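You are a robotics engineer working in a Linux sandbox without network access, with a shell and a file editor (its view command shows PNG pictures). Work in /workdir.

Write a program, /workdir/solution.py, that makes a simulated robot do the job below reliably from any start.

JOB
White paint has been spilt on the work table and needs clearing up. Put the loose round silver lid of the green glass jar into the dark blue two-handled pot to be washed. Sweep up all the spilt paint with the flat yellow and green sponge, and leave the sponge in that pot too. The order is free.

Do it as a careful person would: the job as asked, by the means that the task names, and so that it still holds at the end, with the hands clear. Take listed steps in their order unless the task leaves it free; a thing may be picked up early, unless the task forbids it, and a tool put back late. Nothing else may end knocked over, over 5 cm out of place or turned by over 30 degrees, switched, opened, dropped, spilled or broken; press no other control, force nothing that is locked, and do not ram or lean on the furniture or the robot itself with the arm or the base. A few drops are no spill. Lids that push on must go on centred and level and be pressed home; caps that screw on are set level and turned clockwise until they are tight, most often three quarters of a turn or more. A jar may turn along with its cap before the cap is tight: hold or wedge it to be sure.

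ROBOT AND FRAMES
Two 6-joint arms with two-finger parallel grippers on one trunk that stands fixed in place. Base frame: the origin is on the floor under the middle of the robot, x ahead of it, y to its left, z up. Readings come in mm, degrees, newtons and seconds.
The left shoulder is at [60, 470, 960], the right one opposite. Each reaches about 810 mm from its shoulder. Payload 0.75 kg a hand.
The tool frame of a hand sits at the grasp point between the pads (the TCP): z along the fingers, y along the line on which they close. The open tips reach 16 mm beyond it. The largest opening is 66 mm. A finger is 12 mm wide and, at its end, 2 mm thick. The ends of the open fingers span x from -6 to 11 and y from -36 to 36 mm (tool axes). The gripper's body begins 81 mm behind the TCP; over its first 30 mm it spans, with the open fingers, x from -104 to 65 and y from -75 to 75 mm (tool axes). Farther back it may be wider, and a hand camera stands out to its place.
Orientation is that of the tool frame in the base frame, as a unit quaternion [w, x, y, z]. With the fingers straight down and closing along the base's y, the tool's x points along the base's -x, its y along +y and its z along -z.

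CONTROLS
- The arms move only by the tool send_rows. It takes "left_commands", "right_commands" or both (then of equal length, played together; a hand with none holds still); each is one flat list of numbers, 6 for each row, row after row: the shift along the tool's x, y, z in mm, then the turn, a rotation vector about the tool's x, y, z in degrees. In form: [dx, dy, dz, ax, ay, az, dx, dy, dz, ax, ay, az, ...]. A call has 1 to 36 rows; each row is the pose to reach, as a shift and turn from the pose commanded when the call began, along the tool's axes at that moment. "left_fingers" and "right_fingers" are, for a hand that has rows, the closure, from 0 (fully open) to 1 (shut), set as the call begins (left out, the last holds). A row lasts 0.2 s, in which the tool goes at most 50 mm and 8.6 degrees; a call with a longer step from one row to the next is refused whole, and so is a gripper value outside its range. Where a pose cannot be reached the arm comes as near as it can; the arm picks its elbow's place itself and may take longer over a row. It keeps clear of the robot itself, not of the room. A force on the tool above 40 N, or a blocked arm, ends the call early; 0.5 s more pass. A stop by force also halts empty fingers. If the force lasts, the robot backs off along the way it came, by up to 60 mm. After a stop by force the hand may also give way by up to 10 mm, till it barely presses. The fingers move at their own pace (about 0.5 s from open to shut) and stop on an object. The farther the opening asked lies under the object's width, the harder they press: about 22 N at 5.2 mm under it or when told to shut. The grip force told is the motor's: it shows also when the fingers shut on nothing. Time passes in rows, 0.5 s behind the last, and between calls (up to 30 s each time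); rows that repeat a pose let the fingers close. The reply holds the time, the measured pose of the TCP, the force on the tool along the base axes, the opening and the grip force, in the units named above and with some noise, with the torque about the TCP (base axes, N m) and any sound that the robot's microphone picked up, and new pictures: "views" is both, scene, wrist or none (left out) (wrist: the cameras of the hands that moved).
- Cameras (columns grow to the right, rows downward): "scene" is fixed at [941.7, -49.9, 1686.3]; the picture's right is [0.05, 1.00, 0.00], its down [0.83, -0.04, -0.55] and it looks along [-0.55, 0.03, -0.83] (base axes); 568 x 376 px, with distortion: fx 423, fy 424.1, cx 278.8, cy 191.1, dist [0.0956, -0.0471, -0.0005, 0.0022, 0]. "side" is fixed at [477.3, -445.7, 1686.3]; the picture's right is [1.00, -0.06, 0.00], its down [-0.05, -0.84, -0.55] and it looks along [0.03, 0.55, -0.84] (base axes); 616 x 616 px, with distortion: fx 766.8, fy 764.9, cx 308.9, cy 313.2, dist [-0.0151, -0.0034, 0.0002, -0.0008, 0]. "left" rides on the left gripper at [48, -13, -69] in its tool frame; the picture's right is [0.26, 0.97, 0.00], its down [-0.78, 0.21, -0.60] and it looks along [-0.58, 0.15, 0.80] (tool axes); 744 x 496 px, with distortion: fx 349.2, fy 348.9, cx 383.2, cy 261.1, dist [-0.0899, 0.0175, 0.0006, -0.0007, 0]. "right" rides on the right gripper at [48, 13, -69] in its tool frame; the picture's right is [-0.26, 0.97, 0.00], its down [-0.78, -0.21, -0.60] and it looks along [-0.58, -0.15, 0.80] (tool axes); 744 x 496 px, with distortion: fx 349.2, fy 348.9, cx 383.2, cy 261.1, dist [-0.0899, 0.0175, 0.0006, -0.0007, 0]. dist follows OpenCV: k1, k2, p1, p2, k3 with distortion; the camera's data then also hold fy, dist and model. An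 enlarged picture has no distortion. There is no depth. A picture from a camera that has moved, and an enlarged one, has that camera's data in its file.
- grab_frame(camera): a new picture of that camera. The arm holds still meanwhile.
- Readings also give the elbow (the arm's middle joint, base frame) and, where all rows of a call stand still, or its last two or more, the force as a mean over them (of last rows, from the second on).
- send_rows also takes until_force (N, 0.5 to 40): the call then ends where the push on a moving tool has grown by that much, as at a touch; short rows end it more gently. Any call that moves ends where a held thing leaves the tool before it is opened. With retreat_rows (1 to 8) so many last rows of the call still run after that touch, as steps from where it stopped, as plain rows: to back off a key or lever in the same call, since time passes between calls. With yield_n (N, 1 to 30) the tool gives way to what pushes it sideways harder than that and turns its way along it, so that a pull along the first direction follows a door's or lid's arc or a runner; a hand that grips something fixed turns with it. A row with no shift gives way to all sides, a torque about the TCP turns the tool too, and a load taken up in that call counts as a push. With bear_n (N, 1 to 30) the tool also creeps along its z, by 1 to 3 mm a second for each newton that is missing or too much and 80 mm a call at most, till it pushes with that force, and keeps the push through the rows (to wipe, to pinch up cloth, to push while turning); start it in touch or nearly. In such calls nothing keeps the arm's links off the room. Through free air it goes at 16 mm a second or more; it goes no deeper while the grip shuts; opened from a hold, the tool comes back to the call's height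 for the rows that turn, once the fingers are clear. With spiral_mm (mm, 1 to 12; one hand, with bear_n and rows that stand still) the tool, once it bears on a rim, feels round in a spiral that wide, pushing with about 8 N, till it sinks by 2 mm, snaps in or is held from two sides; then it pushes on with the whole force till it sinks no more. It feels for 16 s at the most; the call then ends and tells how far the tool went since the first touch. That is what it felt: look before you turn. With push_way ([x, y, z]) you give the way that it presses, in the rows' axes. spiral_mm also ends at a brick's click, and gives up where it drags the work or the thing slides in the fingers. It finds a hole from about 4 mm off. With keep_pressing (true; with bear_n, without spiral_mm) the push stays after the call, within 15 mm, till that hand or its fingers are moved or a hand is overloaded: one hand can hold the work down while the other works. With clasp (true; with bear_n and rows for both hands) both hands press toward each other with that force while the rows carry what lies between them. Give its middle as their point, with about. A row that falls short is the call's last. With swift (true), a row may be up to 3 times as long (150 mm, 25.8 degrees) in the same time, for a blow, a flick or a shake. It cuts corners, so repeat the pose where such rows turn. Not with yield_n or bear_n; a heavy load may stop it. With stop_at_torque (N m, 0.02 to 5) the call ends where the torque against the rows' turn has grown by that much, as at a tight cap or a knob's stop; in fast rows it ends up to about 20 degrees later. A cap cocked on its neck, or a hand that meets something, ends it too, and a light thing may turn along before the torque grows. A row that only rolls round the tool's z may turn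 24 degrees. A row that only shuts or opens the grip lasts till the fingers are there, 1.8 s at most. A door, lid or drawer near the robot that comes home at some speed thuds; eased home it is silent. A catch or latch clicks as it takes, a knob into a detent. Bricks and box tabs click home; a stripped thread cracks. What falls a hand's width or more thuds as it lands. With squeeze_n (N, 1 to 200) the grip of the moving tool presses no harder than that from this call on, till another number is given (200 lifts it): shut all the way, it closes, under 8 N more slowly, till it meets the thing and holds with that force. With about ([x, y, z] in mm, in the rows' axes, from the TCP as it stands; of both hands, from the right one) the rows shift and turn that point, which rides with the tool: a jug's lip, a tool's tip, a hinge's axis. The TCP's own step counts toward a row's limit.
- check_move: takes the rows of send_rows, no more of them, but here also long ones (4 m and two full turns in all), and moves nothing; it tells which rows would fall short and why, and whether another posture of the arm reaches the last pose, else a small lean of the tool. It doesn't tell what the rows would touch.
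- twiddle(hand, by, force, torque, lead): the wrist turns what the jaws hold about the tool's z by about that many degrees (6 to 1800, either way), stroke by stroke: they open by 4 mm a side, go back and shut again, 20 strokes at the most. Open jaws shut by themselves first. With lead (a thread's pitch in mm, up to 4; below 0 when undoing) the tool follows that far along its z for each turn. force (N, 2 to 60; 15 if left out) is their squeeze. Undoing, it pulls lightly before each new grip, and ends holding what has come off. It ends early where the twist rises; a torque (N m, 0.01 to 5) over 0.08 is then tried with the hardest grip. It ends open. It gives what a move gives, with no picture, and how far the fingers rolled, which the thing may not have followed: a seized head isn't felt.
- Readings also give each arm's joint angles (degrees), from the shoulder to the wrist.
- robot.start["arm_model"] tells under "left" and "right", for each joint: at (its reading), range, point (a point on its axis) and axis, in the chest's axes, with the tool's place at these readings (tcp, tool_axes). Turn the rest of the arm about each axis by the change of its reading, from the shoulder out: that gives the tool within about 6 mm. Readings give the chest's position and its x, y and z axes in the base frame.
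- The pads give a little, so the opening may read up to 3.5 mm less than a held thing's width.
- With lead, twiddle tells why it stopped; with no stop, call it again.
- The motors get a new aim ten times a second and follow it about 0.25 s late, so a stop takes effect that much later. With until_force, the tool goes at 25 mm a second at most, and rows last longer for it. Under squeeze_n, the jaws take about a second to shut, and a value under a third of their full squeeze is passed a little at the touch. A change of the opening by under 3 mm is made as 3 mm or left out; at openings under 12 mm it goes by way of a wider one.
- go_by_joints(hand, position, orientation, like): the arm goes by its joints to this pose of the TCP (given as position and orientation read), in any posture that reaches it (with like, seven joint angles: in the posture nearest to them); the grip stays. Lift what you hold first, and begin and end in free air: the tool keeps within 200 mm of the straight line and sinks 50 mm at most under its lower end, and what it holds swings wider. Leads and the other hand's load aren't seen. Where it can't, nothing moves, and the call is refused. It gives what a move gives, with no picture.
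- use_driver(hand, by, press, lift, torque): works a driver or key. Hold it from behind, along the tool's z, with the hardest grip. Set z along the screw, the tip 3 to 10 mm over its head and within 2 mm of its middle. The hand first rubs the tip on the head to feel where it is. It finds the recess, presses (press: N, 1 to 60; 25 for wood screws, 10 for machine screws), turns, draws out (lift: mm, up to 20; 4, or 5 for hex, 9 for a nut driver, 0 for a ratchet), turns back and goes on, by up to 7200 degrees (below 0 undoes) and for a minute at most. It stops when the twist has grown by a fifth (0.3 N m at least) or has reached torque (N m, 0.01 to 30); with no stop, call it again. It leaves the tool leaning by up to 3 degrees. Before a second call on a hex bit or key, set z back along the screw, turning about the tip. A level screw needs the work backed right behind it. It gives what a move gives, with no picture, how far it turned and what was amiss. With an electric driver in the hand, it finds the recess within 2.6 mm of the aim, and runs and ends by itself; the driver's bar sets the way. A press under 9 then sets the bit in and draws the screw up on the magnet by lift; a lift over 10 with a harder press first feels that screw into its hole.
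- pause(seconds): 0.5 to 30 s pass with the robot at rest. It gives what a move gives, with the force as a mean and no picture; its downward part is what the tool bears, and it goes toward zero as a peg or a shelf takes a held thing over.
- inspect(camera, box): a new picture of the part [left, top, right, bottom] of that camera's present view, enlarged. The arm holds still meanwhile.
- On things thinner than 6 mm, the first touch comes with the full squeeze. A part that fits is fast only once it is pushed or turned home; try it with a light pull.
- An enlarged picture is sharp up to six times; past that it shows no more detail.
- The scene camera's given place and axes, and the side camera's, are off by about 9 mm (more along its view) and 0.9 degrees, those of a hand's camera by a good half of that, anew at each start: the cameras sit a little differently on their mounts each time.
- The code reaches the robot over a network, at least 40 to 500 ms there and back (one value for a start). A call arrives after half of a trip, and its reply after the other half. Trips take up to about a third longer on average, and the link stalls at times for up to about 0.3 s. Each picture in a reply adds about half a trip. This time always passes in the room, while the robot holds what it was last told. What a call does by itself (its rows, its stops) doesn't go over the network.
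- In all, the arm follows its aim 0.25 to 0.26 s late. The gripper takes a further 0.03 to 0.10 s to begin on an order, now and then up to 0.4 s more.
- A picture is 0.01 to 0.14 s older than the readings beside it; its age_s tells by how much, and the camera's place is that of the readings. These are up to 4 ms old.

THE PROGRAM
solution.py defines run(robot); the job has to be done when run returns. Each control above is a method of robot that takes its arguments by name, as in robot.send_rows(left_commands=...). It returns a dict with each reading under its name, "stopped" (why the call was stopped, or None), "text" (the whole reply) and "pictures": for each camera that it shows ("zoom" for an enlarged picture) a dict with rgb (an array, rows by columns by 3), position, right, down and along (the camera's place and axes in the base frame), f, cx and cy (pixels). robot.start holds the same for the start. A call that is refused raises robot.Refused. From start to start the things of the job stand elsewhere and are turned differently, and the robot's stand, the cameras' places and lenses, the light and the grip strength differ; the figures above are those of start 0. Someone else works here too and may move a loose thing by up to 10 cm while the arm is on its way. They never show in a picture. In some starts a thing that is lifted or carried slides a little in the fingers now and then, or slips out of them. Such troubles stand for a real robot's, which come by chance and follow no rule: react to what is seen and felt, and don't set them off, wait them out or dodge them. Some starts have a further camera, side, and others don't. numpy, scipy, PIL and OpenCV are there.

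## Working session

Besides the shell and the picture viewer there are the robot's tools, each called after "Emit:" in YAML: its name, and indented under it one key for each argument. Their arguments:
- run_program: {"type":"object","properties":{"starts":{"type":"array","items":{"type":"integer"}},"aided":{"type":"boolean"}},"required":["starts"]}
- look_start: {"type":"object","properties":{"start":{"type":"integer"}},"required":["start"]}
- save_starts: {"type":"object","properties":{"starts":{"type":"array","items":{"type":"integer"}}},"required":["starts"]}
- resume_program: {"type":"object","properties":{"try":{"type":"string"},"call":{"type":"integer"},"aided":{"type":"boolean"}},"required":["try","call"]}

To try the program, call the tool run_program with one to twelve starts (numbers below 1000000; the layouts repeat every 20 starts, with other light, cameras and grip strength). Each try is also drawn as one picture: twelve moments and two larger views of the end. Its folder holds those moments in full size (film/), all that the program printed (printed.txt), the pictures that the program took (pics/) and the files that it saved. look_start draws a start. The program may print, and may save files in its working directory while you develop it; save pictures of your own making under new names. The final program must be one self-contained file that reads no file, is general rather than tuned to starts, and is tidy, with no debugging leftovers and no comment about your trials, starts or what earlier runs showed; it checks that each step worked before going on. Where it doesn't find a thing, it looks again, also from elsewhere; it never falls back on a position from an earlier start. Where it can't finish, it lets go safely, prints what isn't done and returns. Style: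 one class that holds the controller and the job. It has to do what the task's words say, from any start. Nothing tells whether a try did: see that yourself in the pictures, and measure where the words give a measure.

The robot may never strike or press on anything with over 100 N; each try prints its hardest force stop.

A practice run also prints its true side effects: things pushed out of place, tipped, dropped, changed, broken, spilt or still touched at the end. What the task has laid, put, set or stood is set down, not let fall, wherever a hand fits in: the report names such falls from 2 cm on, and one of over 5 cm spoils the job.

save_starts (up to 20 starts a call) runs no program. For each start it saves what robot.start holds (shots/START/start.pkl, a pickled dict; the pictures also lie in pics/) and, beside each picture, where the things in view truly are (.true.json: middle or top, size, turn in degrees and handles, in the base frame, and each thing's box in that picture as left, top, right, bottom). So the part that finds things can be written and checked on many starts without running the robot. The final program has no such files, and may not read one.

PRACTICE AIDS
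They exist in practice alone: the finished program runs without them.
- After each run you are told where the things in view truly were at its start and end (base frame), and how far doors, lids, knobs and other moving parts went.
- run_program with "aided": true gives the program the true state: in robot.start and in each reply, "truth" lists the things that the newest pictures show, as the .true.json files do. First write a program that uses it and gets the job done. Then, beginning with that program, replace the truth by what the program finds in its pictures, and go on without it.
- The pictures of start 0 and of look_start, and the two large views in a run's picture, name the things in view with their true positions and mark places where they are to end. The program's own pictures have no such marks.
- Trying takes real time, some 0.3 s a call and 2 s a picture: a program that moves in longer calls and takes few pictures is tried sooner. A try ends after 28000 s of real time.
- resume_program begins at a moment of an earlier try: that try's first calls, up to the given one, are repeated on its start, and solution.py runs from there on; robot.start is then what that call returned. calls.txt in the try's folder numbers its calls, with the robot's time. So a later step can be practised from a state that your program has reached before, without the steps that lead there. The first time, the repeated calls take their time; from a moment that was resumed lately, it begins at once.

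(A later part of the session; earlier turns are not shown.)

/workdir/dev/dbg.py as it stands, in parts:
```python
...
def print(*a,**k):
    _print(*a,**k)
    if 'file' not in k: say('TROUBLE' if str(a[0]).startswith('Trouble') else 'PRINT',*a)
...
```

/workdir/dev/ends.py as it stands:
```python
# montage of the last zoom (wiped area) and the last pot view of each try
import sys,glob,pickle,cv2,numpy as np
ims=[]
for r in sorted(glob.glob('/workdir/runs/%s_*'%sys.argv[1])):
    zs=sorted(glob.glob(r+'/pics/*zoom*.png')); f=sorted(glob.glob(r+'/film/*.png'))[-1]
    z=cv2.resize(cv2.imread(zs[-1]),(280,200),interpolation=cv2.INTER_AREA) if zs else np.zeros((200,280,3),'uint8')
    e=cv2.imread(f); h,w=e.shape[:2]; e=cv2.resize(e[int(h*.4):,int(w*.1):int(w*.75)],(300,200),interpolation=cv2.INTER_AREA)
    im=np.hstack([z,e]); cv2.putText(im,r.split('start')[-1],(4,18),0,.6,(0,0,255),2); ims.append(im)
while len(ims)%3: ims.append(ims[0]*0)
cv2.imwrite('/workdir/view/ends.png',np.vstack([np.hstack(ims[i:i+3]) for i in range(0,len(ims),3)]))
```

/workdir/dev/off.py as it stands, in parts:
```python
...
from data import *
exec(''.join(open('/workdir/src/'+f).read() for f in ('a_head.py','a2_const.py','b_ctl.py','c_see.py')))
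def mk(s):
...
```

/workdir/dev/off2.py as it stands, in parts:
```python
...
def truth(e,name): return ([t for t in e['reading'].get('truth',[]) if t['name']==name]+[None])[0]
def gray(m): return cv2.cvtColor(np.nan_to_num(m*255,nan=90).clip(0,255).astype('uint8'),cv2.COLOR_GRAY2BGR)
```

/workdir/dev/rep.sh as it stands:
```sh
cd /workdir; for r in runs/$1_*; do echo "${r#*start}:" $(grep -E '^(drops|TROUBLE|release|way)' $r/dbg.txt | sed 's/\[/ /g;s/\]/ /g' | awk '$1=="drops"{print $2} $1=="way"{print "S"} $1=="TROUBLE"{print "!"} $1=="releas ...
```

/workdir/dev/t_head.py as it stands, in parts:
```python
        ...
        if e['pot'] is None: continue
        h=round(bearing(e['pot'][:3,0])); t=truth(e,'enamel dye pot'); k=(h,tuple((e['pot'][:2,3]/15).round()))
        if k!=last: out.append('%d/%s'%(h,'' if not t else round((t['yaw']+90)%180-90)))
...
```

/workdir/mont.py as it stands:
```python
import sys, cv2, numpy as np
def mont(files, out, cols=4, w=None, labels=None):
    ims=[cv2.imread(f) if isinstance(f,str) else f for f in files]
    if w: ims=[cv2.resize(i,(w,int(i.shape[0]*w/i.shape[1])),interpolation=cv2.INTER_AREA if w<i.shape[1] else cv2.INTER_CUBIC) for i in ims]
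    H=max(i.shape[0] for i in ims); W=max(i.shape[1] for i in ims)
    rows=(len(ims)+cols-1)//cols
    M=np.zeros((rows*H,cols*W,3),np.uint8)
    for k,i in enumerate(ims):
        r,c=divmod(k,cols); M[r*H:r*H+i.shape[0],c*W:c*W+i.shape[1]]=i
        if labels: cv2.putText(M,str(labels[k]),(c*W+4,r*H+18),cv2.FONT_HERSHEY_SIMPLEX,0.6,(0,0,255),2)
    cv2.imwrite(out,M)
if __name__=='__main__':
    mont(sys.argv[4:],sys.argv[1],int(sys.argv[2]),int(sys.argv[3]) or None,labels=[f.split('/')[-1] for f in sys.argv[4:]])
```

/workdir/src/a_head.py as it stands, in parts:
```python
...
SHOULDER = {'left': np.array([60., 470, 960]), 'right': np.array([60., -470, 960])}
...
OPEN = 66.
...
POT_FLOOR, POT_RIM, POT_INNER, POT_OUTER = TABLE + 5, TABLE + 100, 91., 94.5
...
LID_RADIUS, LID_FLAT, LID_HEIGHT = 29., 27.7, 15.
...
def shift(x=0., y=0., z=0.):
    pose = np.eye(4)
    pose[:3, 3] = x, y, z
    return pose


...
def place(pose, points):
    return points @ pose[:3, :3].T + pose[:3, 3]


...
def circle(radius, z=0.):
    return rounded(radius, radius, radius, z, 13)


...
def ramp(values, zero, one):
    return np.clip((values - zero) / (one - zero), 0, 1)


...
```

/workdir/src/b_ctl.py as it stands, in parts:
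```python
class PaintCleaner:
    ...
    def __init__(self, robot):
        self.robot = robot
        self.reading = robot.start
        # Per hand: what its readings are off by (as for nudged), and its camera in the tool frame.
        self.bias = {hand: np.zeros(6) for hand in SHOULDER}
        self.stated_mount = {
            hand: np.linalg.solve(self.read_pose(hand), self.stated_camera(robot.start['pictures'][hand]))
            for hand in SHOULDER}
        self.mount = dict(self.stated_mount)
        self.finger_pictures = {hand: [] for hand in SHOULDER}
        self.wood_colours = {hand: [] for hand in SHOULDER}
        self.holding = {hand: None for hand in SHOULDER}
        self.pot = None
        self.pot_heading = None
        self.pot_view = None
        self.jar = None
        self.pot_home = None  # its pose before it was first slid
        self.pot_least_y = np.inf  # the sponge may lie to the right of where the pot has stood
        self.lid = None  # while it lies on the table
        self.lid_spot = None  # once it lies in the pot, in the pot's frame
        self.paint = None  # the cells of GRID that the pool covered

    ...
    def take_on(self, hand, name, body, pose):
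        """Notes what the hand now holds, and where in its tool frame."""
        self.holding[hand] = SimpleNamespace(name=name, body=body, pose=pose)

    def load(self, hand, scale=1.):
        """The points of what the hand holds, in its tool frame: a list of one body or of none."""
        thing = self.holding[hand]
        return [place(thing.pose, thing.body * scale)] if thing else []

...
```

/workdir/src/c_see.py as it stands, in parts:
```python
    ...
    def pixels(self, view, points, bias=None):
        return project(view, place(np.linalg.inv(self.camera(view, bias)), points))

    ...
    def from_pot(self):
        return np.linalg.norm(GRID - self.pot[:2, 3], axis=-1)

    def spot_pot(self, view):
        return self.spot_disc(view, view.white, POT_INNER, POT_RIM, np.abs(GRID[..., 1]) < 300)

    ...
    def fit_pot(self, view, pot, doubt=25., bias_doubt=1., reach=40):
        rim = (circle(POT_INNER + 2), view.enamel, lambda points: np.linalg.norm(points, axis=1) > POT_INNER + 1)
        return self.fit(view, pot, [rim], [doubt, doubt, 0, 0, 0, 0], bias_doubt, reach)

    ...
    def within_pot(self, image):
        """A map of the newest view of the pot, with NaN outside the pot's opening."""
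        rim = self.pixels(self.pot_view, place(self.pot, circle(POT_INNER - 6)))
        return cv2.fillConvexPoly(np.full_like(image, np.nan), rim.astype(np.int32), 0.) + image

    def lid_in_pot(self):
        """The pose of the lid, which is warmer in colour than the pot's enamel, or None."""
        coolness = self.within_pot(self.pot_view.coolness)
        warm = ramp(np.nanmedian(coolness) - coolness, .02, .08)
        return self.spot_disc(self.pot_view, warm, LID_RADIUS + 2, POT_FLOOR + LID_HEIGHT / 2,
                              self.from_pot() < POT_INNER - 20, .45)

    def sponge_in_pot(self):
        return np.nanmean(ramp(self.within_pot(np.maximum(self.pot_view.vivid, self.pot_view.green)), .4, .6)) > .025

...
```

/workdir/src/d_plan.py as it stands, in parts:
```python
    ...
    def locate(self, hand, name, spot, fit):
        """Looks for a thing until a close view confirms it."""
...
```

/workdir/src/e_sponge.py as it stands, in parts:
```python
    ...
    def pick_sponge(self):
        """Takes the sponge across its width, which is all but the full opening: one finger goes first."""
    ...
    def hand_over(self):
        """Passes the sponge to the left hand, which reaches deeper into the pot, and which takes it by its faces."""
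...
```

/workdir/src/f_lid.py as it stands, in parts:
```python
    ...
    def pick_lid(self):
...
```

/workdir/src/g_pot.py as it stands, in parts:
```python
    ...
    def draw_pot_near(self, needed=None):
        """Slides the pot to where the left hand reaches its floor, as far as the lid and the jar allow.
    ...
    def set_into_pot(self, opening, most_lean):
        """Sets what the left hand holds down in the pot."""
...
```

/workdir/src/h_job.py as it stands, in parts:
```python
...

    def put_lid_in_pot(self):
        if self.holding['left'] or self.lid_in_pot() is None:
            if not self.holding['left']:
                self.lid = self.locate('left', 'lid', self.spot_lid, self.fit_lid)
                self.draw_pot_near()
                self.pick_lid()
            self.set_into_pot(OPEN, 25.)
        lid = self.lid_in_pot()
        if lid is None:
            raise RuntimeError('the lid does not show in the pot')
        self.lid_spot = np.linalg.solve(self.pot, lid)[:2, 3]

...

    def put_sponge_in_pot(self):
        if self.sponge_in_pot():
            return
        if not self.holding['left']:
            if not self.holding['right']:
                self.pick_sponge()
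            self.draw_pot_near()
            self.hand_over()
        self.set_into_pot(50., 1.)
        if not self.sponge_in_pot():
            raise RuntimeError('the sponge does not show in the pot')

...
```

```bash
cd /workdir && bash dev/rep.sh 031; head -12 runs/031_start77716/dbg.txt | cut -c1-130; grep -B12 -A3 -m1 "TROUBLE" runs/031_start110/dbg.txt | cut -c1-130;  grep -E '^way|TROUBLE' runs/031_start110/dbg.txt; echo; grep -B3 -E 'TROUBLE' runs/031_start7730/dbg.txt | cut -c1-130; grep -E '^way|TROUBLE' runs/031_start7730/dbg.txt
```

```text
110: S S lid(z934. r572 D697) ! S ! S lid(z876.9 r572 D647) 0 15 0 0 sponge(z915.6 r534 D648) S
15210: S S lid(z882.6 r572 D660) 69 0 0 sponge(z905.4 r572 D654) S
23340: S S lid(z877.7 r573 D654) 50 0 0 sponge(z915.9 r542 D648) S
31901: S ! S lid(z883.5 r572 D662) S 13 0 0 sponge(z905.2 r566 D647) S
4520: S S lid(z878.2 r575 D651) 66 0 0 sponge(z915.4 r540 D645) S
48123: S lid(z873.8 r574 D648) 78 0 0 sponge(z915.2 r537 D650) S
52768: S lid(z882.9 r572 D659) S 65 0 0 sponge(z905.4 r561 D647) S
60454: S lid(z882.2 r572 D659) S 52 0 0 sponge(z905.4 r568 D648) S
7730: S ! S ! S ! S S lid(z873.6 r573 D647) 40 15 6 5 5 0 0 sponge(z913.1 r520 D641) S
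77716: S 51 0 0 sponge(z904.7 r558 D650) S
83509: S lid(z884.7 r572 D660) S 52 0 0 sponge(z905.6 r540 D632) S
99967: S lid(z882.1 r572 D656) S 88 0 0 sponge(z905.3 r564 D639) S
      match [656.  72.] 0 0.64
    8 l to [ 516.  119. 1068.  -39.   26.    0.] e [  1.5   0.6 -13.4] 1.6 Fz -7.9 w 66.0 0.0
      match [650.  78.] 0 0.95
      fit v01 [654.1  76.8 960.    0.    0.    0. ] d [ 4.1 -1.2  0. ] bias [-1.1  0.2 -0.7] q 0.93
      match [656.  86.] 0 0.57
      match [656.  86.] 0 0.57
   14 r to [ 552. -242. 1061.   26.   16.    0.] e [ 0.1  0.6 -3.5] 1.0 Fz -7.6 w 66.0 0.1
      match [ 612. -208.] 0 0.82
   18 r to [ 553. -247. 1059.   26.   16.    0.] e [ 0.7  0.1 -0.1] 0.5 Fz 8.5 w 66.0 0.2
      match [ 594. -100.] 5 1.00
   23 r to [ 554. -149. 1003.   35.   20.    0.] e [-0.3 -2.2 -3.3] 0.8 Fz -5.0 w 66.0 0.1
      match [592. -90.] 5 0.99
   86 r send 35 w 34.7 0.1
   89 r to [424.  87. 998. 107.  18. -54.] e [-3.4  3.2 -7. ] 1.9 Fz -4.9 w 34.7 0.0
   91 r send 66 w 65.6 0.0
   95 r to [ 452.   21. 1053.   53.   38.    0.] e [-2.1 -3.9 17.6] 2.0 Fz -8.8 w 65.6 0.1
      match [660. 120.] 0 0.68
      fit v11 [662.3 118.6 960.    0.    0.    0. ] d [ 2.3 -1.4  0. ] bias [ 2.2  0.3 -0.1] q 0.89
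   99 r to [ 477.   -6. 1084.   50.   42.    0.] e [ 0.2 -1.8 -3.2] 0.7 Fz 7.9 w 65.6 0.2
      match [660. 118.] 0 0.74
      fit v12 [660.7 117.2 960.    0.    0.    0. ] d [ 0.7 -0.8  0. ] bias [-1.2  1.2 -0.4] q 0.93
  103 l to [ 626.  137. 1050.  -30.   40.    0.] e [ 1.8  2.1 -3.7] 0.5 Fz -9.6 w 56.3 28.4
      fit v13 [661.4 124.9 960.    0.    0.   -6. ] d [0.7 7.7 0. ] bias [0.2 0.6 0.5] q 0.97
release lid [646.2 104.  934. ] 920.8727740085268 reach 572 D 697
TROUBLE Trouble: the floor of the pot is out of reach.
  109 r send 66 w 65.6 0.0
  110 r send 66 w 65.6 0.0
  114 l to [ 575.  300. 1053.  -20.   35.    0.] e [-3.3 -0.7  1.7] 0.4 Fz 4.2 w 56.3 28.4
way slide [630.8   7.8] [590.   32.8]
way slide [583.   26.3] [590.   97.8]
TROUBLE Trouble: the floor of the pot is out of reach.
way slide [664.4 118.8] [622.  147.8]
TROUBLE Trouble: the right hand does not reach the handle.
way slide [661.8 125. ] [622.  147.8]
way slide [618.5 141.7] [630.8   7.8]

   23 l send 34 w 34.0 0.0
   27 l to [476.  16. 991. -97.   9.  30.] e [-2.  -0.2 -2.9] 0.7 Fz -5.7 w 34.0 0.1
      fit v04 [579.6   3.6 960.    0.    0.   -2. ] d [-52.7  -3.3   0. ] bias [-36.7   7.3  -5.7] q 0.65
TROUBLE Trouble: the pot is not where it was.
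--
   52 l send 34 w 34.0 0.0
   57 l to [480.  19. 992. -98.  14.  26.] e [-0.6 -0.6 -0.8] 0.4 Fz -2.6 w 34.0 0.0
      fit v08 [624.8  -5.6 960.    0.    0.   -2. ] d [ -7.3 -12.7   0. ] bias [-2.5 12.2  0.3] q 0.64
TROUBLE Trouble: the pot is not where it was.
--
   82 l send 34 w 34.0 0.1
   86 l to [480.  20. 992. -98.  14.  26.] e [-2.1 -0.4  1.2] 0.9 Fz 0.0 w 34.0 0.1
      fit v12 [620.4  -5.1 960.    0.    0.   -2. ] d [-11.9 -12.3   0. ] bias [-7.2 12.  -0.2] q 0.64
TROUBLE Trouble: the pot is not where it was.
way slide [632.4   6.8] [590.   26.8]
TROUBLE Trouble: the pot is not where it was.
way slide [632.    7.1] [590.   31.8]
TROUBLE Trouble: the pot is not where it was.
way slide [632.4   7.2] [590.   31.8]
TROUBLE Trouble: the pot is not where it was.
way slide [632.5   7.2] [590.   26.8]
way slide [583.4  26.9] [590.   96.8]
way slide [585.4 105.9] [632.5   7.2]
```

```bash
cd /workdir && sed -n '/^way slide \[583/,/ 91 r send/p' runs/031_start110/dbg.txt | cut -c1-130; python3 mont.py view/a.png 3 600 runs/031_start77716/v01.jpg runs/031_start110/v09.jpg runs/031_start110/v10.jpg runs/031_start7730/v04.jpg runs/031_start7730/v08.jpg runs/031_start7730/v16.jpg
```

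```text
way slide [583.   26.3] [590.   97.8]
   63 l to [ 575.  300. 1053.  -20.   35.    0.] e [-0.1 -2.3 -0.5] 0.7 Fz -8.7 w 56.4 28.4
   67 r to [ 450.  -31. 1065.   50.   28.    0.] e [-0.3 -0.1 -7.3] 0.8 Fz -7.6 w 66.0 0.1
      match [582.  20.] 0 0.79
      fit v09 [584.6  18.6 960.    0.    0.    0. ] d [ 2.6 -1.4  0. ] bias [-0.5 -0.2 -0.4] q 0.89
   70 r send 34 w 34.0 0.1
   74 r to [417.   5. 978. 110.  16. -53.] e [0.9 1.7 3.4] 0.3 Fz 5.6 w 34.0 0.1
      fit v10 [591.1  16.3 960.    0.    0.    0. ] d [ 6.6 -2.3  0. ] bias [-0.6  1.2 -0. ] q 1.00
   78 r to [448.  24. 952. 110.  16. -53.] e [-0.5 -1.2 -1.3] 0.3 Fz 1.4 w 34.0 0.1
   80 r send 0 w 9.5 29.0
   84 r to [456. 107. 952. 107.  16. -53.] e [ 0.8 -1.1 -0.5] 0.7 Fz -2.7 w 9.7 28.6
   86 r send 35 w 34.7 0.1
   89 r to [424.  87. 998. 107.  18. -54.] e [-3.4  3.2 -7. ] 1.9 Fz -4.9 w 34.7 0.0
   91 r send 66 w 65.6 0.0
```

View /workdir/view/a.png

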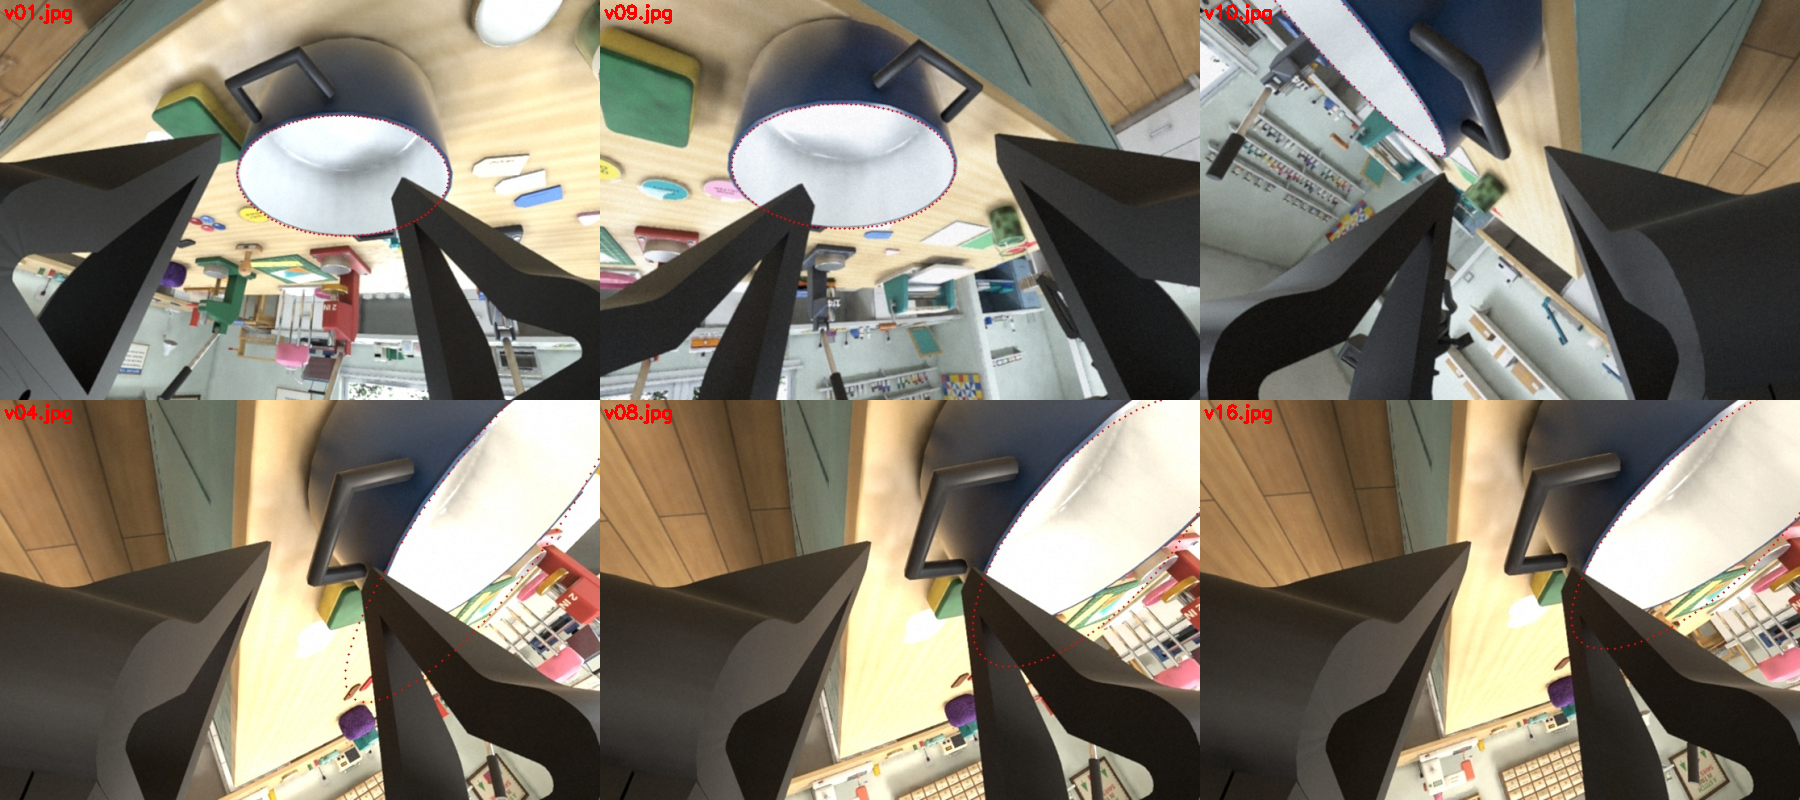

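```bash
cd /workdir && cat > dev/t_in5.py <<'E'
# pot views (find_pot), labelled by whether the lid had been released; cached
from dev.off2 import *
import re,os
S=[]
for r in sorted(glob.glob('runs/02[236]_*')+glob.glob('runs/03[0-9]_*')):
    try: l=load(r[5:]); assert 'more' in l[0]
    except Exception: continue
    txt=open(r+'/dbg.txt').read().split('\n'); lid=sp=False; held=False
    for i,t in enumerate(txt):
        if t.startswith('release lid'): held=True
        if t.startswith('TROUBLE'): held=False
        if held and ' l send 66' in t: lid=True
        if t.startswith('release sponge'): sp=True
        m=re.match(r'\s+fit v(\d+) \[ *([\d.]+) +([-\d.]+) +960\..*bias \[(.*)\] q ([\d.]+)',t)
        if not m or float(m[5])<.6: continue
        e=l[int(m[1])]; e['reading']={k:v for k,v in e['reading'].items() if k not in('text',)}
        kind='find' if 'match' in txt[i-1] else 'confirm'
        S.append(dict(run=r[5:],n=int(m[1]),e=e,kind=kind,lid=lid,sp=sp,pot=(float(m[2]),float(m[3])),b=np.array(m[4].split(),float)))
print(len(S),sum(s['kind']=='find' for s in S)); pickle.dump(S,open('/tmp/pots.pkl','wb'))
E
python3 -m dev.t_in5; ls -la /tmp/pots.pkl; cat > dev/t_in6.py <<'E'
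from dev.off2 import *
S=[s for s in pickle.load(open('/tmp/pots.pkl','rb')) if s['kind']=='find' and not s['sp']]
res=[]
for s in S:
    c,v=at(s['e']); c.pot=shift(*s['pot'],POT_RIM); c.bias[v.hand][2:5]=s['b']; c.pot_view=v; sc=[]
    o=c.best_match
    def bm(*a): r=o(*a); sc.append(r); return r
    c.best_match=bm; c.lid_in_pot(); s['score']=sc[0][2]; s['at']=sc[0][0]
    px=c.pixels(v,place(c.pot,circle(POT_OUTER))); (a,b),(d,f)=np.clip(px.min(0),0,None).astype(int),px.max(0).astype(int)
    im=np.ascontiguousarray(s['e']['pic']['rgb'][...,::-1])
    if s['at'] is not None: cv2.polylines(im,[c.pixels(v,circle(LID_RADIUS)+np.r_[s['at'],POT_FLOOR+7]).astype(np.int32)],True,(0,0,255),1)
    s['im']=cv2.resize(im[b:f,a:d],(280,170))
for lid in (False,True):
    T=sorted([s for s in S if s['lid']==lid],key=lambda s:s['score']*(1 if lid else -1)); print(lid,len(T),np.round([s['score'] for s in T[:14]],2).tolist()); res+=T[:12]
mont([s['im'] for s in res],'/workdir/view/a.png',6,None,['%s %s %.2f'%(s['run'].replace('_start',':'),s['e']['hand'][0],s['score']) for s in res])
E
python3 -m dev.t_in6
```

```text
884 595
-rw-r--r-- 1 agent agent 984653333 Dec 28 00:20 /tmp/pots.pkl
False 195 [0.6100000143051147, 0.5799999833106995, 0.5600000023841858, 0.550000011920929, 0.4699999988079071, 0.4399999976158142, 0.4099999964237213, 0.4000000059604645, 0.3499999940395355, 0.3400000035762787, 0.3400000035762787, 0.33000001311302185, 0.33000001311302185, 0.3199999928474426]
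True 284 [0.009999999776482582, 0.009999999776482582, 0.03999999910593033, 0.12999999523162842, 0.25, 0.5, 0.5099999904632568, 0.5400000214576721, 0.5799999833106995, 0.6000000238418579, 0.6299999952316284, 0.6299999952316284, 0.6499999761581421, 0.6899999976158142]
```

View /workdir/view/a.png

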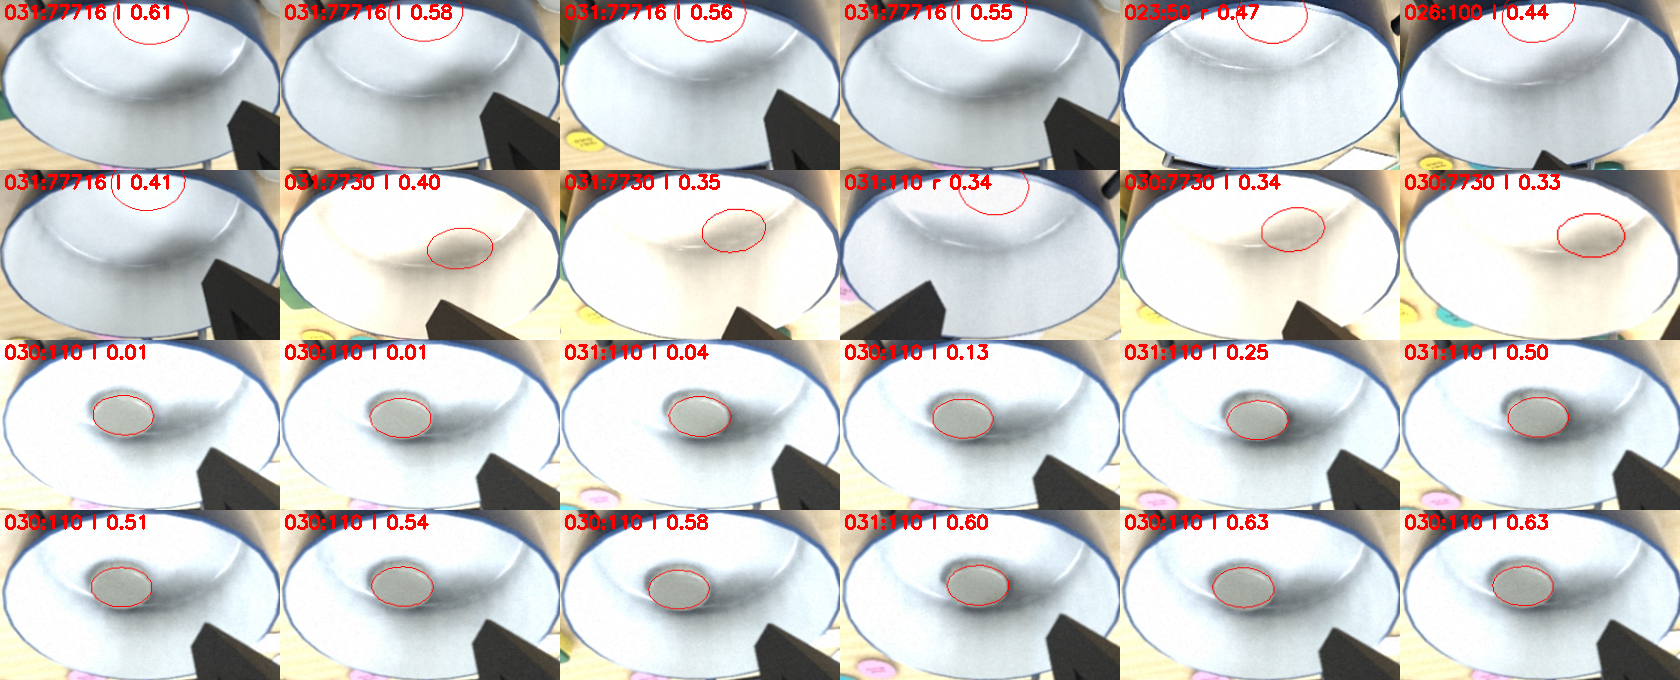

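```bash
cd /workdir && python3 - <<'E'
from dev.ed import *
sub('c_see.py','''        """The pose of the lid, which is warmer in colour than the pot's enamel, or None."""
        coolness = self.within_pot(self.pot_view.coolness)
        warm = ramp(np.nanmedian(coolness) - coolness, .02, .08)
''','''        """The pose of the lid, which is warmer in colour than the pot's enamel, or None. Glare has no colour."""
        coolness = self.within_pot(self.pot_view.coolness)
        coloured = np.isfinite(coolness) & (self.pot_view.rgb.max(2) < 248)
        warm = ramp(np.median(np.r_[coolness[coloured], 0]) - coolness, .02, .08) * coloured
''')
s=open('dev/t_in6.py').read().replace("np.round([s['score'] for s in T[:14]],2).tolist()","' '.join('%.2f'%s['score'] for s in T[:16])")
open('dev/t_in6.py','w').write(s)
E
python3 -m dev.t_in6
```

```text
False 195 0.32 0.24 0.20 0.20 0.19 0.19 0.19 0.18 0.18 0.16 0.14 0.13 0.12 0.12 0.10 0.10
True 284 0.74 0.75 0.76 0.77 0.78 0.80 0.81 0.82 0.82 0.82 0.83 0.83 0.84 0.85 0.85 0.85
```

View /workdir/view/a.png

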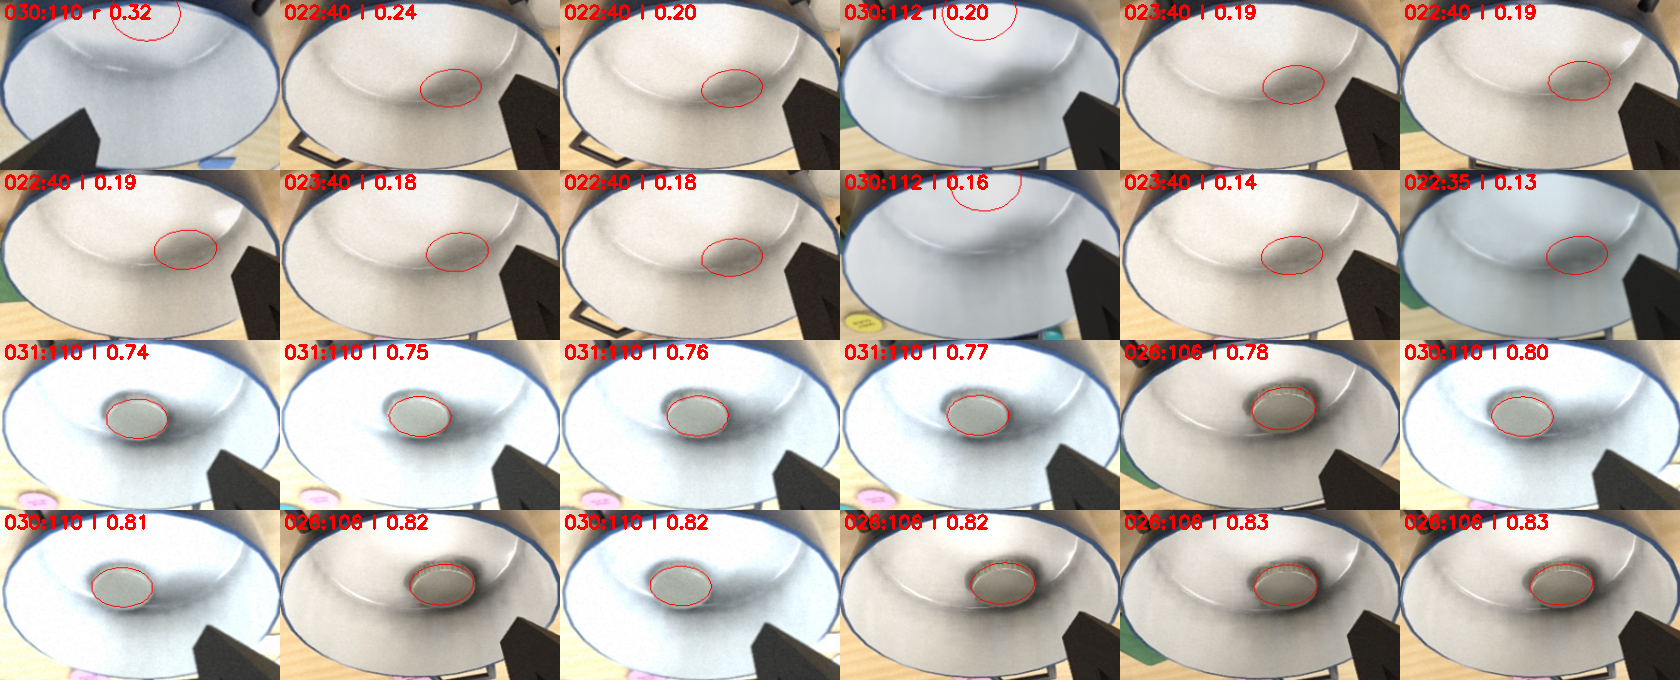

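```bash
cd /workdir && python3 - <<'E'
from dev.ed import *
sub('c_see.py',"self.from_pot() < POT_INNER - 20, .45)","self.from_pot() < POT_INNER - 20, .52)")
sub('b_ctl.py',"        self.holding = {hand: None for hand in SHOULDER}\n","        self.holding = {hand: None for hand in SHOULDER}\n        self.handled = set()  # the names of the things that have been in a hand\n")
sub('b_ctl.py',"body=body, pose=pose)\n","body=body, pose=pose)\n        self.handled.add(name)\n")
cut('h_job.py',"    def put_lid_in_pot","        lid = self.lid_in_pot()\n        if lid is None",'''    def put_lid_in_pot(self):
        if 'lid' not in self.handled or not self.holding['left'] and self.lid_in_pot() is None:
            self.lid = self.locate('left', 'lid', self.spot_lid, self.fit_lid)
            self.draw_pot_near()
            self.pick_lid()
        if self.holding['left']:
            self.set_into_pot(OPEN, 25.)
''')
cut('h_job.py',"    def put_sponge_in_pot","        if not self.sponge_in_pot():\n            raise",'''    def put_sponge_in_pot(self):
        if 'sponge' not in self.handled or not any(self.holding.values()) and not self.sponge_in_pot():
            self.pick_sponge()
        if self.holding['right']:
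            self.draw_pot_near()
            self.hand_over()
        if self.holding['left']:
            self.set_into_pot(50., 1.)
''')
E
cat > dev/t_rim5.py <<'E'
from dev.off2 import *
S=pickle.load(open('/tmp/pots.pkl','rb')); sc={False:[],True:[]}
for s in [s for s in S if s['kind']=='find']:
    c,v=at(s['e']); c.pot=shift(*s['pot'],POT_RIM); c.bias[v.hand][2:5]=s['b']; c.pot_view=v
    sc[s['sp']].append(np.nanmean(ramp(c.within_pot(np.maximum(v.vivid,v.green)),.4,.6)))
print('none',' '.join('%.3f'%x for x in sorted(sc[False])[-6:]),'| sponge',' '.join('%.3f'%x for x in sorted(sc[True])[:8]))
C=[s for s in S if s['kind']=='confirm']; pickle.dump(C,open('/tmp/conf.pkl','wb'))
for s in C:
    c,v=at(s['e']); P,b,q=c.fit_pot(v,c.pot,6.,.5,30); s['q']=q; s['im']=np.hstack([s['e']['pic']['rgb'][...,::-1],gray(v.enamel)]).copy()
    for x in c.pixels(v,place(P,circle(POT_INNER+2)),b): cv2.circle(s['im'],tuple(np.round(x).astype(int).tolist()),2,(0,0,255),-1)
C.sort(key=lambda s:s['q']); print(len(C),' '.join('%s#%d:%.2f'%(s['run'].replace('_start',':'),s['n'],s['q']) for s in C[:30]))
seen=set(); ims=[]
for s in C:
    k=s['run'].split('start')[1]
    if k not in seen: seen.add(k); ims.append(s)
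mont([s['im'] for s in ims[:6]],'/workdir/view/a.png',2,900,[s['run'] for s in ims])
E
python3 -m dev.t_rim5
```

```text
none 0.001 0.001 0.002 0.002 0.003 0.003 | sponge 0.038 0.044 0.051 0.063 0.067 0.070 0.073 0.078
289 031:7730#8:0.57 031:7730#16:0.60 031:7730#4:0.61 030:115#37:0.65 026:100#42:0.67 023:45#39:0.70 031:15210#36:0.70 031:99967#34:0.71 022:40#32:0.75 022:35#38:0.76 023:44#17:0.77 022:40#83:0.77 030:4520#35:0.77 022:28#42:0.78 022:21#38:0.78 026:63#32:0.78 030:112#37:0.78 022:29#44:0.79 031:4520#12:0.79 030:113#42:0.79 031:4520#33:0.79 031:83509#36:0.79 030:111#37:0.79 026:107#34:0.80 022:36#44:0.80 022:38#9:0.80 022:38#37:0.80 023:40#114:0.80 023:50#35:0.80 026:106#34:0.80
```

View /workdir/view/a.png

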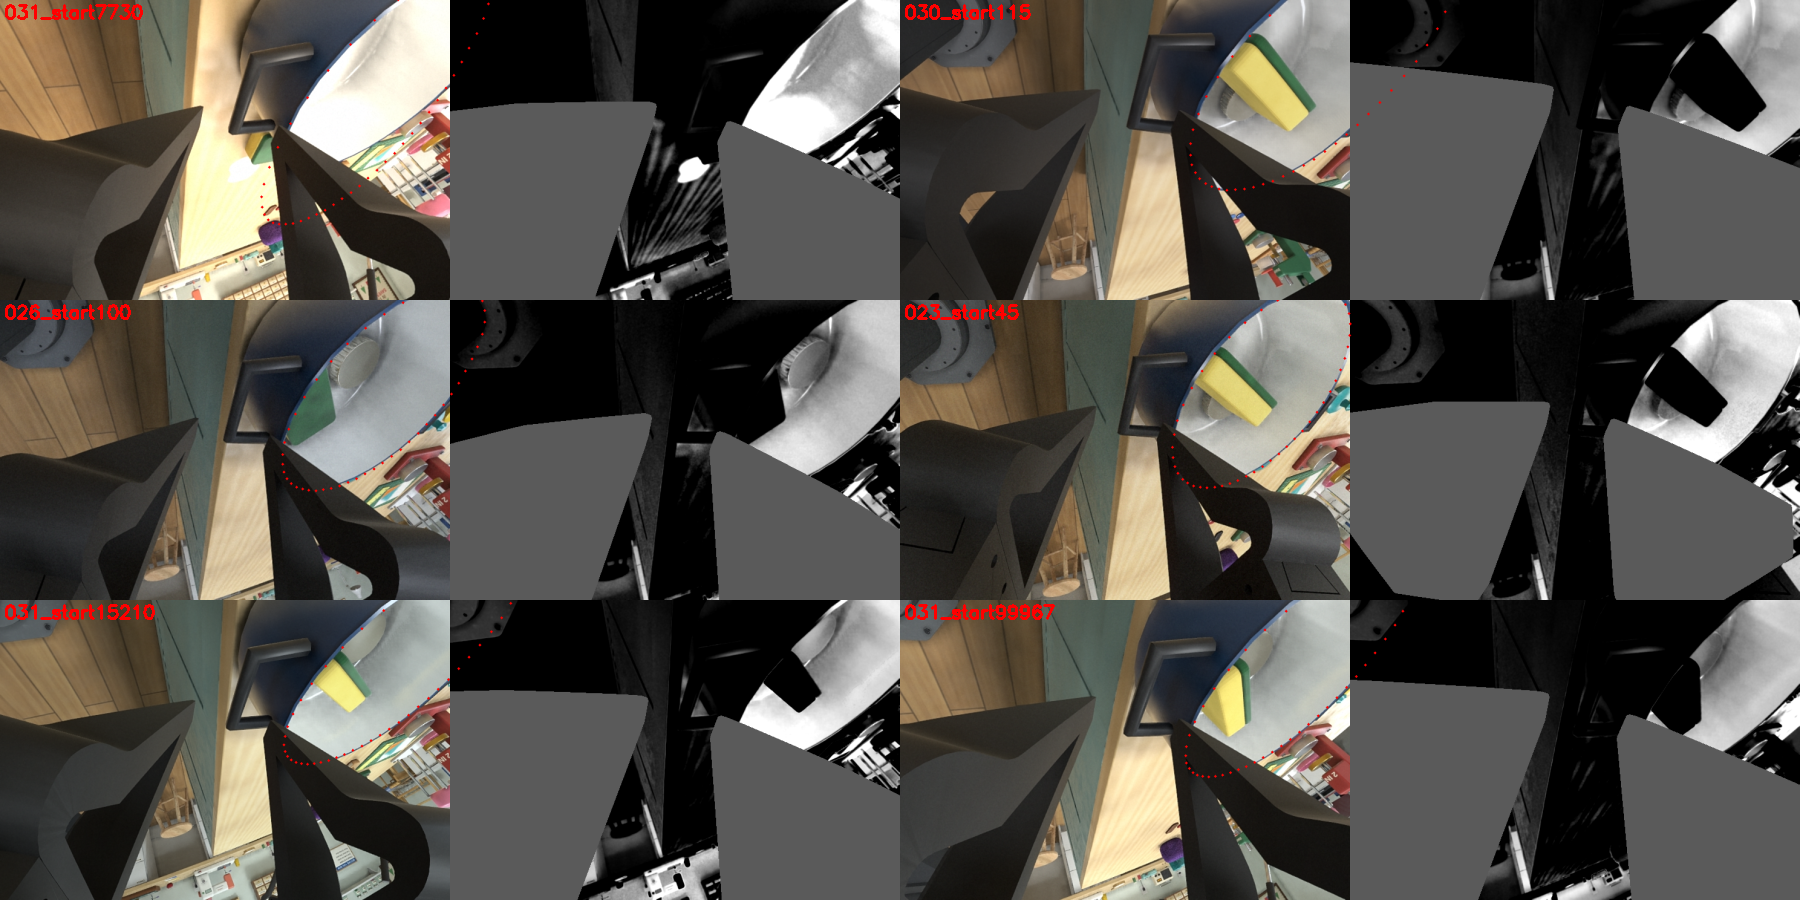

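```bash
cd /workdir && cat > dev/t_rim6.py <<'E'
from dev.off2 import *
S=pickle.load(open('/tmp/pots.pkl','rb'))
def opened(m,k): return cv2.morphologyEx(np.nan_to_num(m,nan=1.),cv2.MORPH_OPEN,cv2.getStructuringElement(cv2.MORPH_ELLIPSE,(k,k)))+0*m
def spg(v): return np.maximum(v.enamel,ramp(np.maximum(v.green,v.vivid),.3,.6))
V={'old':lambda v:v.enamel,'open9':lambda v:opened(v.enamel,9),'sp':spg,'sp+open9':lambda v:opened(spg(v),9),'sp+open15':lambda v:opened(spg(v),15)}
R={k:{'find':[],'confirm':[]} for k in V}
for i,s in enumerate(S):
    if s['kind']=='find' and i%2: continue
    c,v=at(s['e']); maps={k:f(v) for k,f in V.items()}; rough=c.spot_pot(v) if s['kind']=='find' else c.pot; t=truth(s['e'],'enamel dye pot')
    for k in V:
        v.enamel=maps[k]
        P,b,q=c.fit_pot(v,rough,bias_doubt=2.) if s['kind']=='find' else c.fit_pot(v,rough,6.,.5,30)
        R[k][s['kind']].append((q,np.linalg.norm(P[:2,3]-s['pot']),np.abs(b[2:5]-s['b']).max(),s['run'].replace('_start',':')+'#%d'%s['n']))
for kind in ('confirm','find'):
    for k in V:
        r=sorted(R[k][kind]); q=np.array([x[0] for x in r]); print(kind,k,'q%',' '.join('%.2f'%x for x in np.percentile(q,[0,1,5,25,50])),'| worst',*['%s %.2f'%(x[3],x[0]) for x in r[:3]],'| moved',*['%s %.1f'%(x[3],x[1]) for x in sorted(r,key=lambda x:-x[1])[:5]])
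E
time python3 -m dev.t_rim6
```

```text
confirm old q% 0.57 0.64 0.78 0.86 0.91 | worst 031:7730#8 0.57 031:7730#16 0.60 031:7730#4 0.61 | moved 031:7730#8 33.6 031:7730#12 17.0 023:44#15 13.9 022:40#83 7.1 022:40#32 4.6
confirm open9 q% 0.47 0.60 0.69 0.81 0.89 | worst 026:100#42 0.47 023:46#40 0.56 030:112#37 0.58 | moved 031:7730#4 52.3 026:100#42 23.0 031:7730#12 17.1 031:7730#8 15.0 031:7730#16 14.0
confirm sp q% 0.61 0.74 0.81 0.88 0.92 | worst 030:119#39 0.61 022:40#15 0.73 031:7730#57 0.74 | moved 031:7730#4 52.7 030:119#39 20.6 031:7730#12 17.0 023:40#92 15.9 031:7730#8 14.8
confirm sp+open9 q% 0.65 0.72 0.78 0.86 0.91 | worst 030:7730#45 0.65 031:7730#60 0.69 031:7730#57 0.69 | moved 031:7730#4 52.5 031:7730#12 17.1 023:40#92 16.9 031:7730#8 15.0 031:7730#16 14.1
confirm sp+open15 q% 0.64 0.70 0.77 0.85 0.90 | worst 030:7730#45 0.64 031:7730#60 0.67 031:7730#57 0.69 | moved 031:7730#4 52.6 030:112#14 17.2 031:7730#12 17.2 031:7730#8 15.0 031:7730#16 14.1
find old q% 0.75 0.80 0.88 0.91 0.93 | worst 026:100#43 0.75 026:100#15 0.76 031:7730#23 0.80 | moved 022:29#16 5.9 022:29#14 4.1 022:29#5 4.0 022:40#11 4.0 023:41#25 2.9
find open9 q% 0.70 0.75 0.82 0.89 0.92 | worst 026:100#43 0.70 030:119#40 0.72 026:100#41 0.73 | moved 022:29#16 6.2 022:29#14 4.1 031:99967#26 4.0 022:29#5 3.9 031:99967#15 3.5
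find sp q% 0.69 0.80 0.87 0.91 0.93 | worst 022:36#16 0.69 023:44#16 0.72 026:100#15 0.75 | moved 022:36#16 27.1 023:44#16 16.3 022:29#16 6.1 022:29#14 4.2 022:40#11 4.0
find sp+open9 q% 0.63 0.78 0.83 0.90 0.92 | worst 022:36#16 0.63 030:110#37 0.76 026:100#15 0.77 | moved 022:36#16 24.6 022:29#16 6.2 022:29#14 4.1 031:99967#26 4.0 022:29#5 3.9
find sp+open15 q% 0.76 0.76 0.83 0.90 0.93 | worst 030:119#40 0.76 026:100#15 0.76 030:110#37 0.76 | moved 022:29#16 6.2 022:38#17 4.4 022:29#14 4.2 022:29#5 4.1 031:99967#26 4.0
real	3m20.953s
user	3m19.315s
sys	0m1.626s
```

```bash
cd /workdir && grep -H -B1 "TROUBLE.*pot is not where" runs/0[23]*/dbg.txt | grep fit | sed 's/runs.//;s/.dbg.txt-  */ /' | cut -c1-150; python3 mont.py view/a.png 3 600 runs/026_start100/v10.jpg runs/026_start104/v04.jpg runs/030_start113/v04.jpg
```

```text
020_start21 fit v09 [586.9  75.9 960.    0.    0.    2. ] d [-1.4 -2.4  0. ] bias [-2.2 -0.9  0.9] q 0.27
020_start21 fit v14 [589.2  79.5 960.    0.    0.    0. ] d [-3.2 -0.1  0. ] bias [-0.5  0.1  1.1] q 0.23
020_start21 fit v19 [577.3  78.9 960.    0.    0.    0. ] d [-13.9  -0.1   0. ] bias [-7.5  0.2  1.3] q 0.31
021_start21 fit v42 [607.  104.6 960.    0.    0.    0. ] d [0. 0. 0.] bias [-1.5 -0.3  1.6] q 0.00
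021_start28 fit v21 [587.2  54.3 960.    0.    0.    0. ] d [  0.2 -22.1   0. ] bias [-2.2  2.3 -0.2] q 0.89
022_start29 fit v04 [652.   76.6 960.    0.    0.   -6. ] d [ 4.7 16.2  0. ] bias [ -4.7 -14.5   7.2] q 0.19
022_start36 fit v04 [654.3 122.5 960.    0.    0.    0. ] d [ 1.  46.4  0. ] bias [-2.6 -0.7  2.4] q 0.22
022_start40 fit v57 [607.2 -25.8 960.    0.    0.  -68. ] d [12.3  2.4  0. ] bias [-3.3  1.5 -3. ] q 0.58
023_start44 fit v04 [645.2 115.4 960.    0.    0.    0. ] d [11.9 41.7  0. ] bias [-6.8  1.8  2.8] q 0.47
024_start68 fit v04 [645.3 129.5 960.    0.    0.    2. ] d [10.5 57.   0. ] bias [-5.6  3.8  0.3] q 0.29
024_start69 fit v04 [697.9 100.5 960.    0.    0.   -4. ] d [48.4 39.6  0. ] bias [-3.4 -1.6  2.3] q 0.93
025_start40 fit v04 [611.1  29.8 960.    0.    0.   -6. ] d [-0.2  3.4  0. ] bias [-2.9  1.3 -2.1] q 0.19
025_start63 fit v04 [717.3 166.8 960.    0.    0.    0. ] d [64.5 41.9  0. ] bias [-4.6 -0.7  0.3] q 1.00
025_start63 fit v55 [642.1 166.8 960.    0.    0.    2. ] d [-4.9 15.4  0. ] bias [-1.   0.5  3.7] q 0.43
026_start100 fit v10 [586.5  29.4 960.    0.    0.   -2. ] d [-0.3  5.   0. ] bias [0.1 1.1 1.7] q 0.54
026_start104 fit v04 [635.3  74.8 960.    0.    0.    0. ] d [1.6 2.5 0. ] bias [-5.6  1.8  0.3] q 0.26
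030_start113 fit v04 [657.  141.7 960.    0.    0.   -2. ] d [ 5.7 73.9  0. ] bias [-4.8  5.   5.8] q 0.33
030_start117 fit v04 [630.7  66.4 960.    0.    0.   -4. ] d [-20.3  -2.5   0. ] bias [ -3.3 -21.    6.3] q 0.28
030_start118 fit v04 [662.4  91.9 960.    0.    0.   -2. ] d [10.5 20.2  0. ] bias [-5.6  0.8  2.1] q 0.32
030_start119 fit v04 [669.3  68.3 960.    0.    0.   -8. ] d [ 3.4 -7.4  0. ] bias [ -5.9 -10.7   2.5] q 0.30
031_start31901 fit v04 [667.6 111.2 960.    0.    0.    0. ] d [13.5 40.4  0. ] bias [-5.  -0.9  3.9] q 0.40
031_start7730 fit v04 [579.6   3.6 960.    0.    0.   -2. ] d [-52.7  -3.3   0. ] bias [-36.7   7.3  -5.7] q 0.65
031_start7730 fit v08 [624.8  -5.6 960.    0.    0.   -2. ] d [ -7.3 -12.7   0. ] bias [-2.5 12.2  0.3] q 0.64
031_start7730 fit v12 [620.4  -5.1 960.    0.    0.   -2. ] d [-11.9 -12.3   0. ] bias [-7.2 12.  -0.2] q 0.64
```

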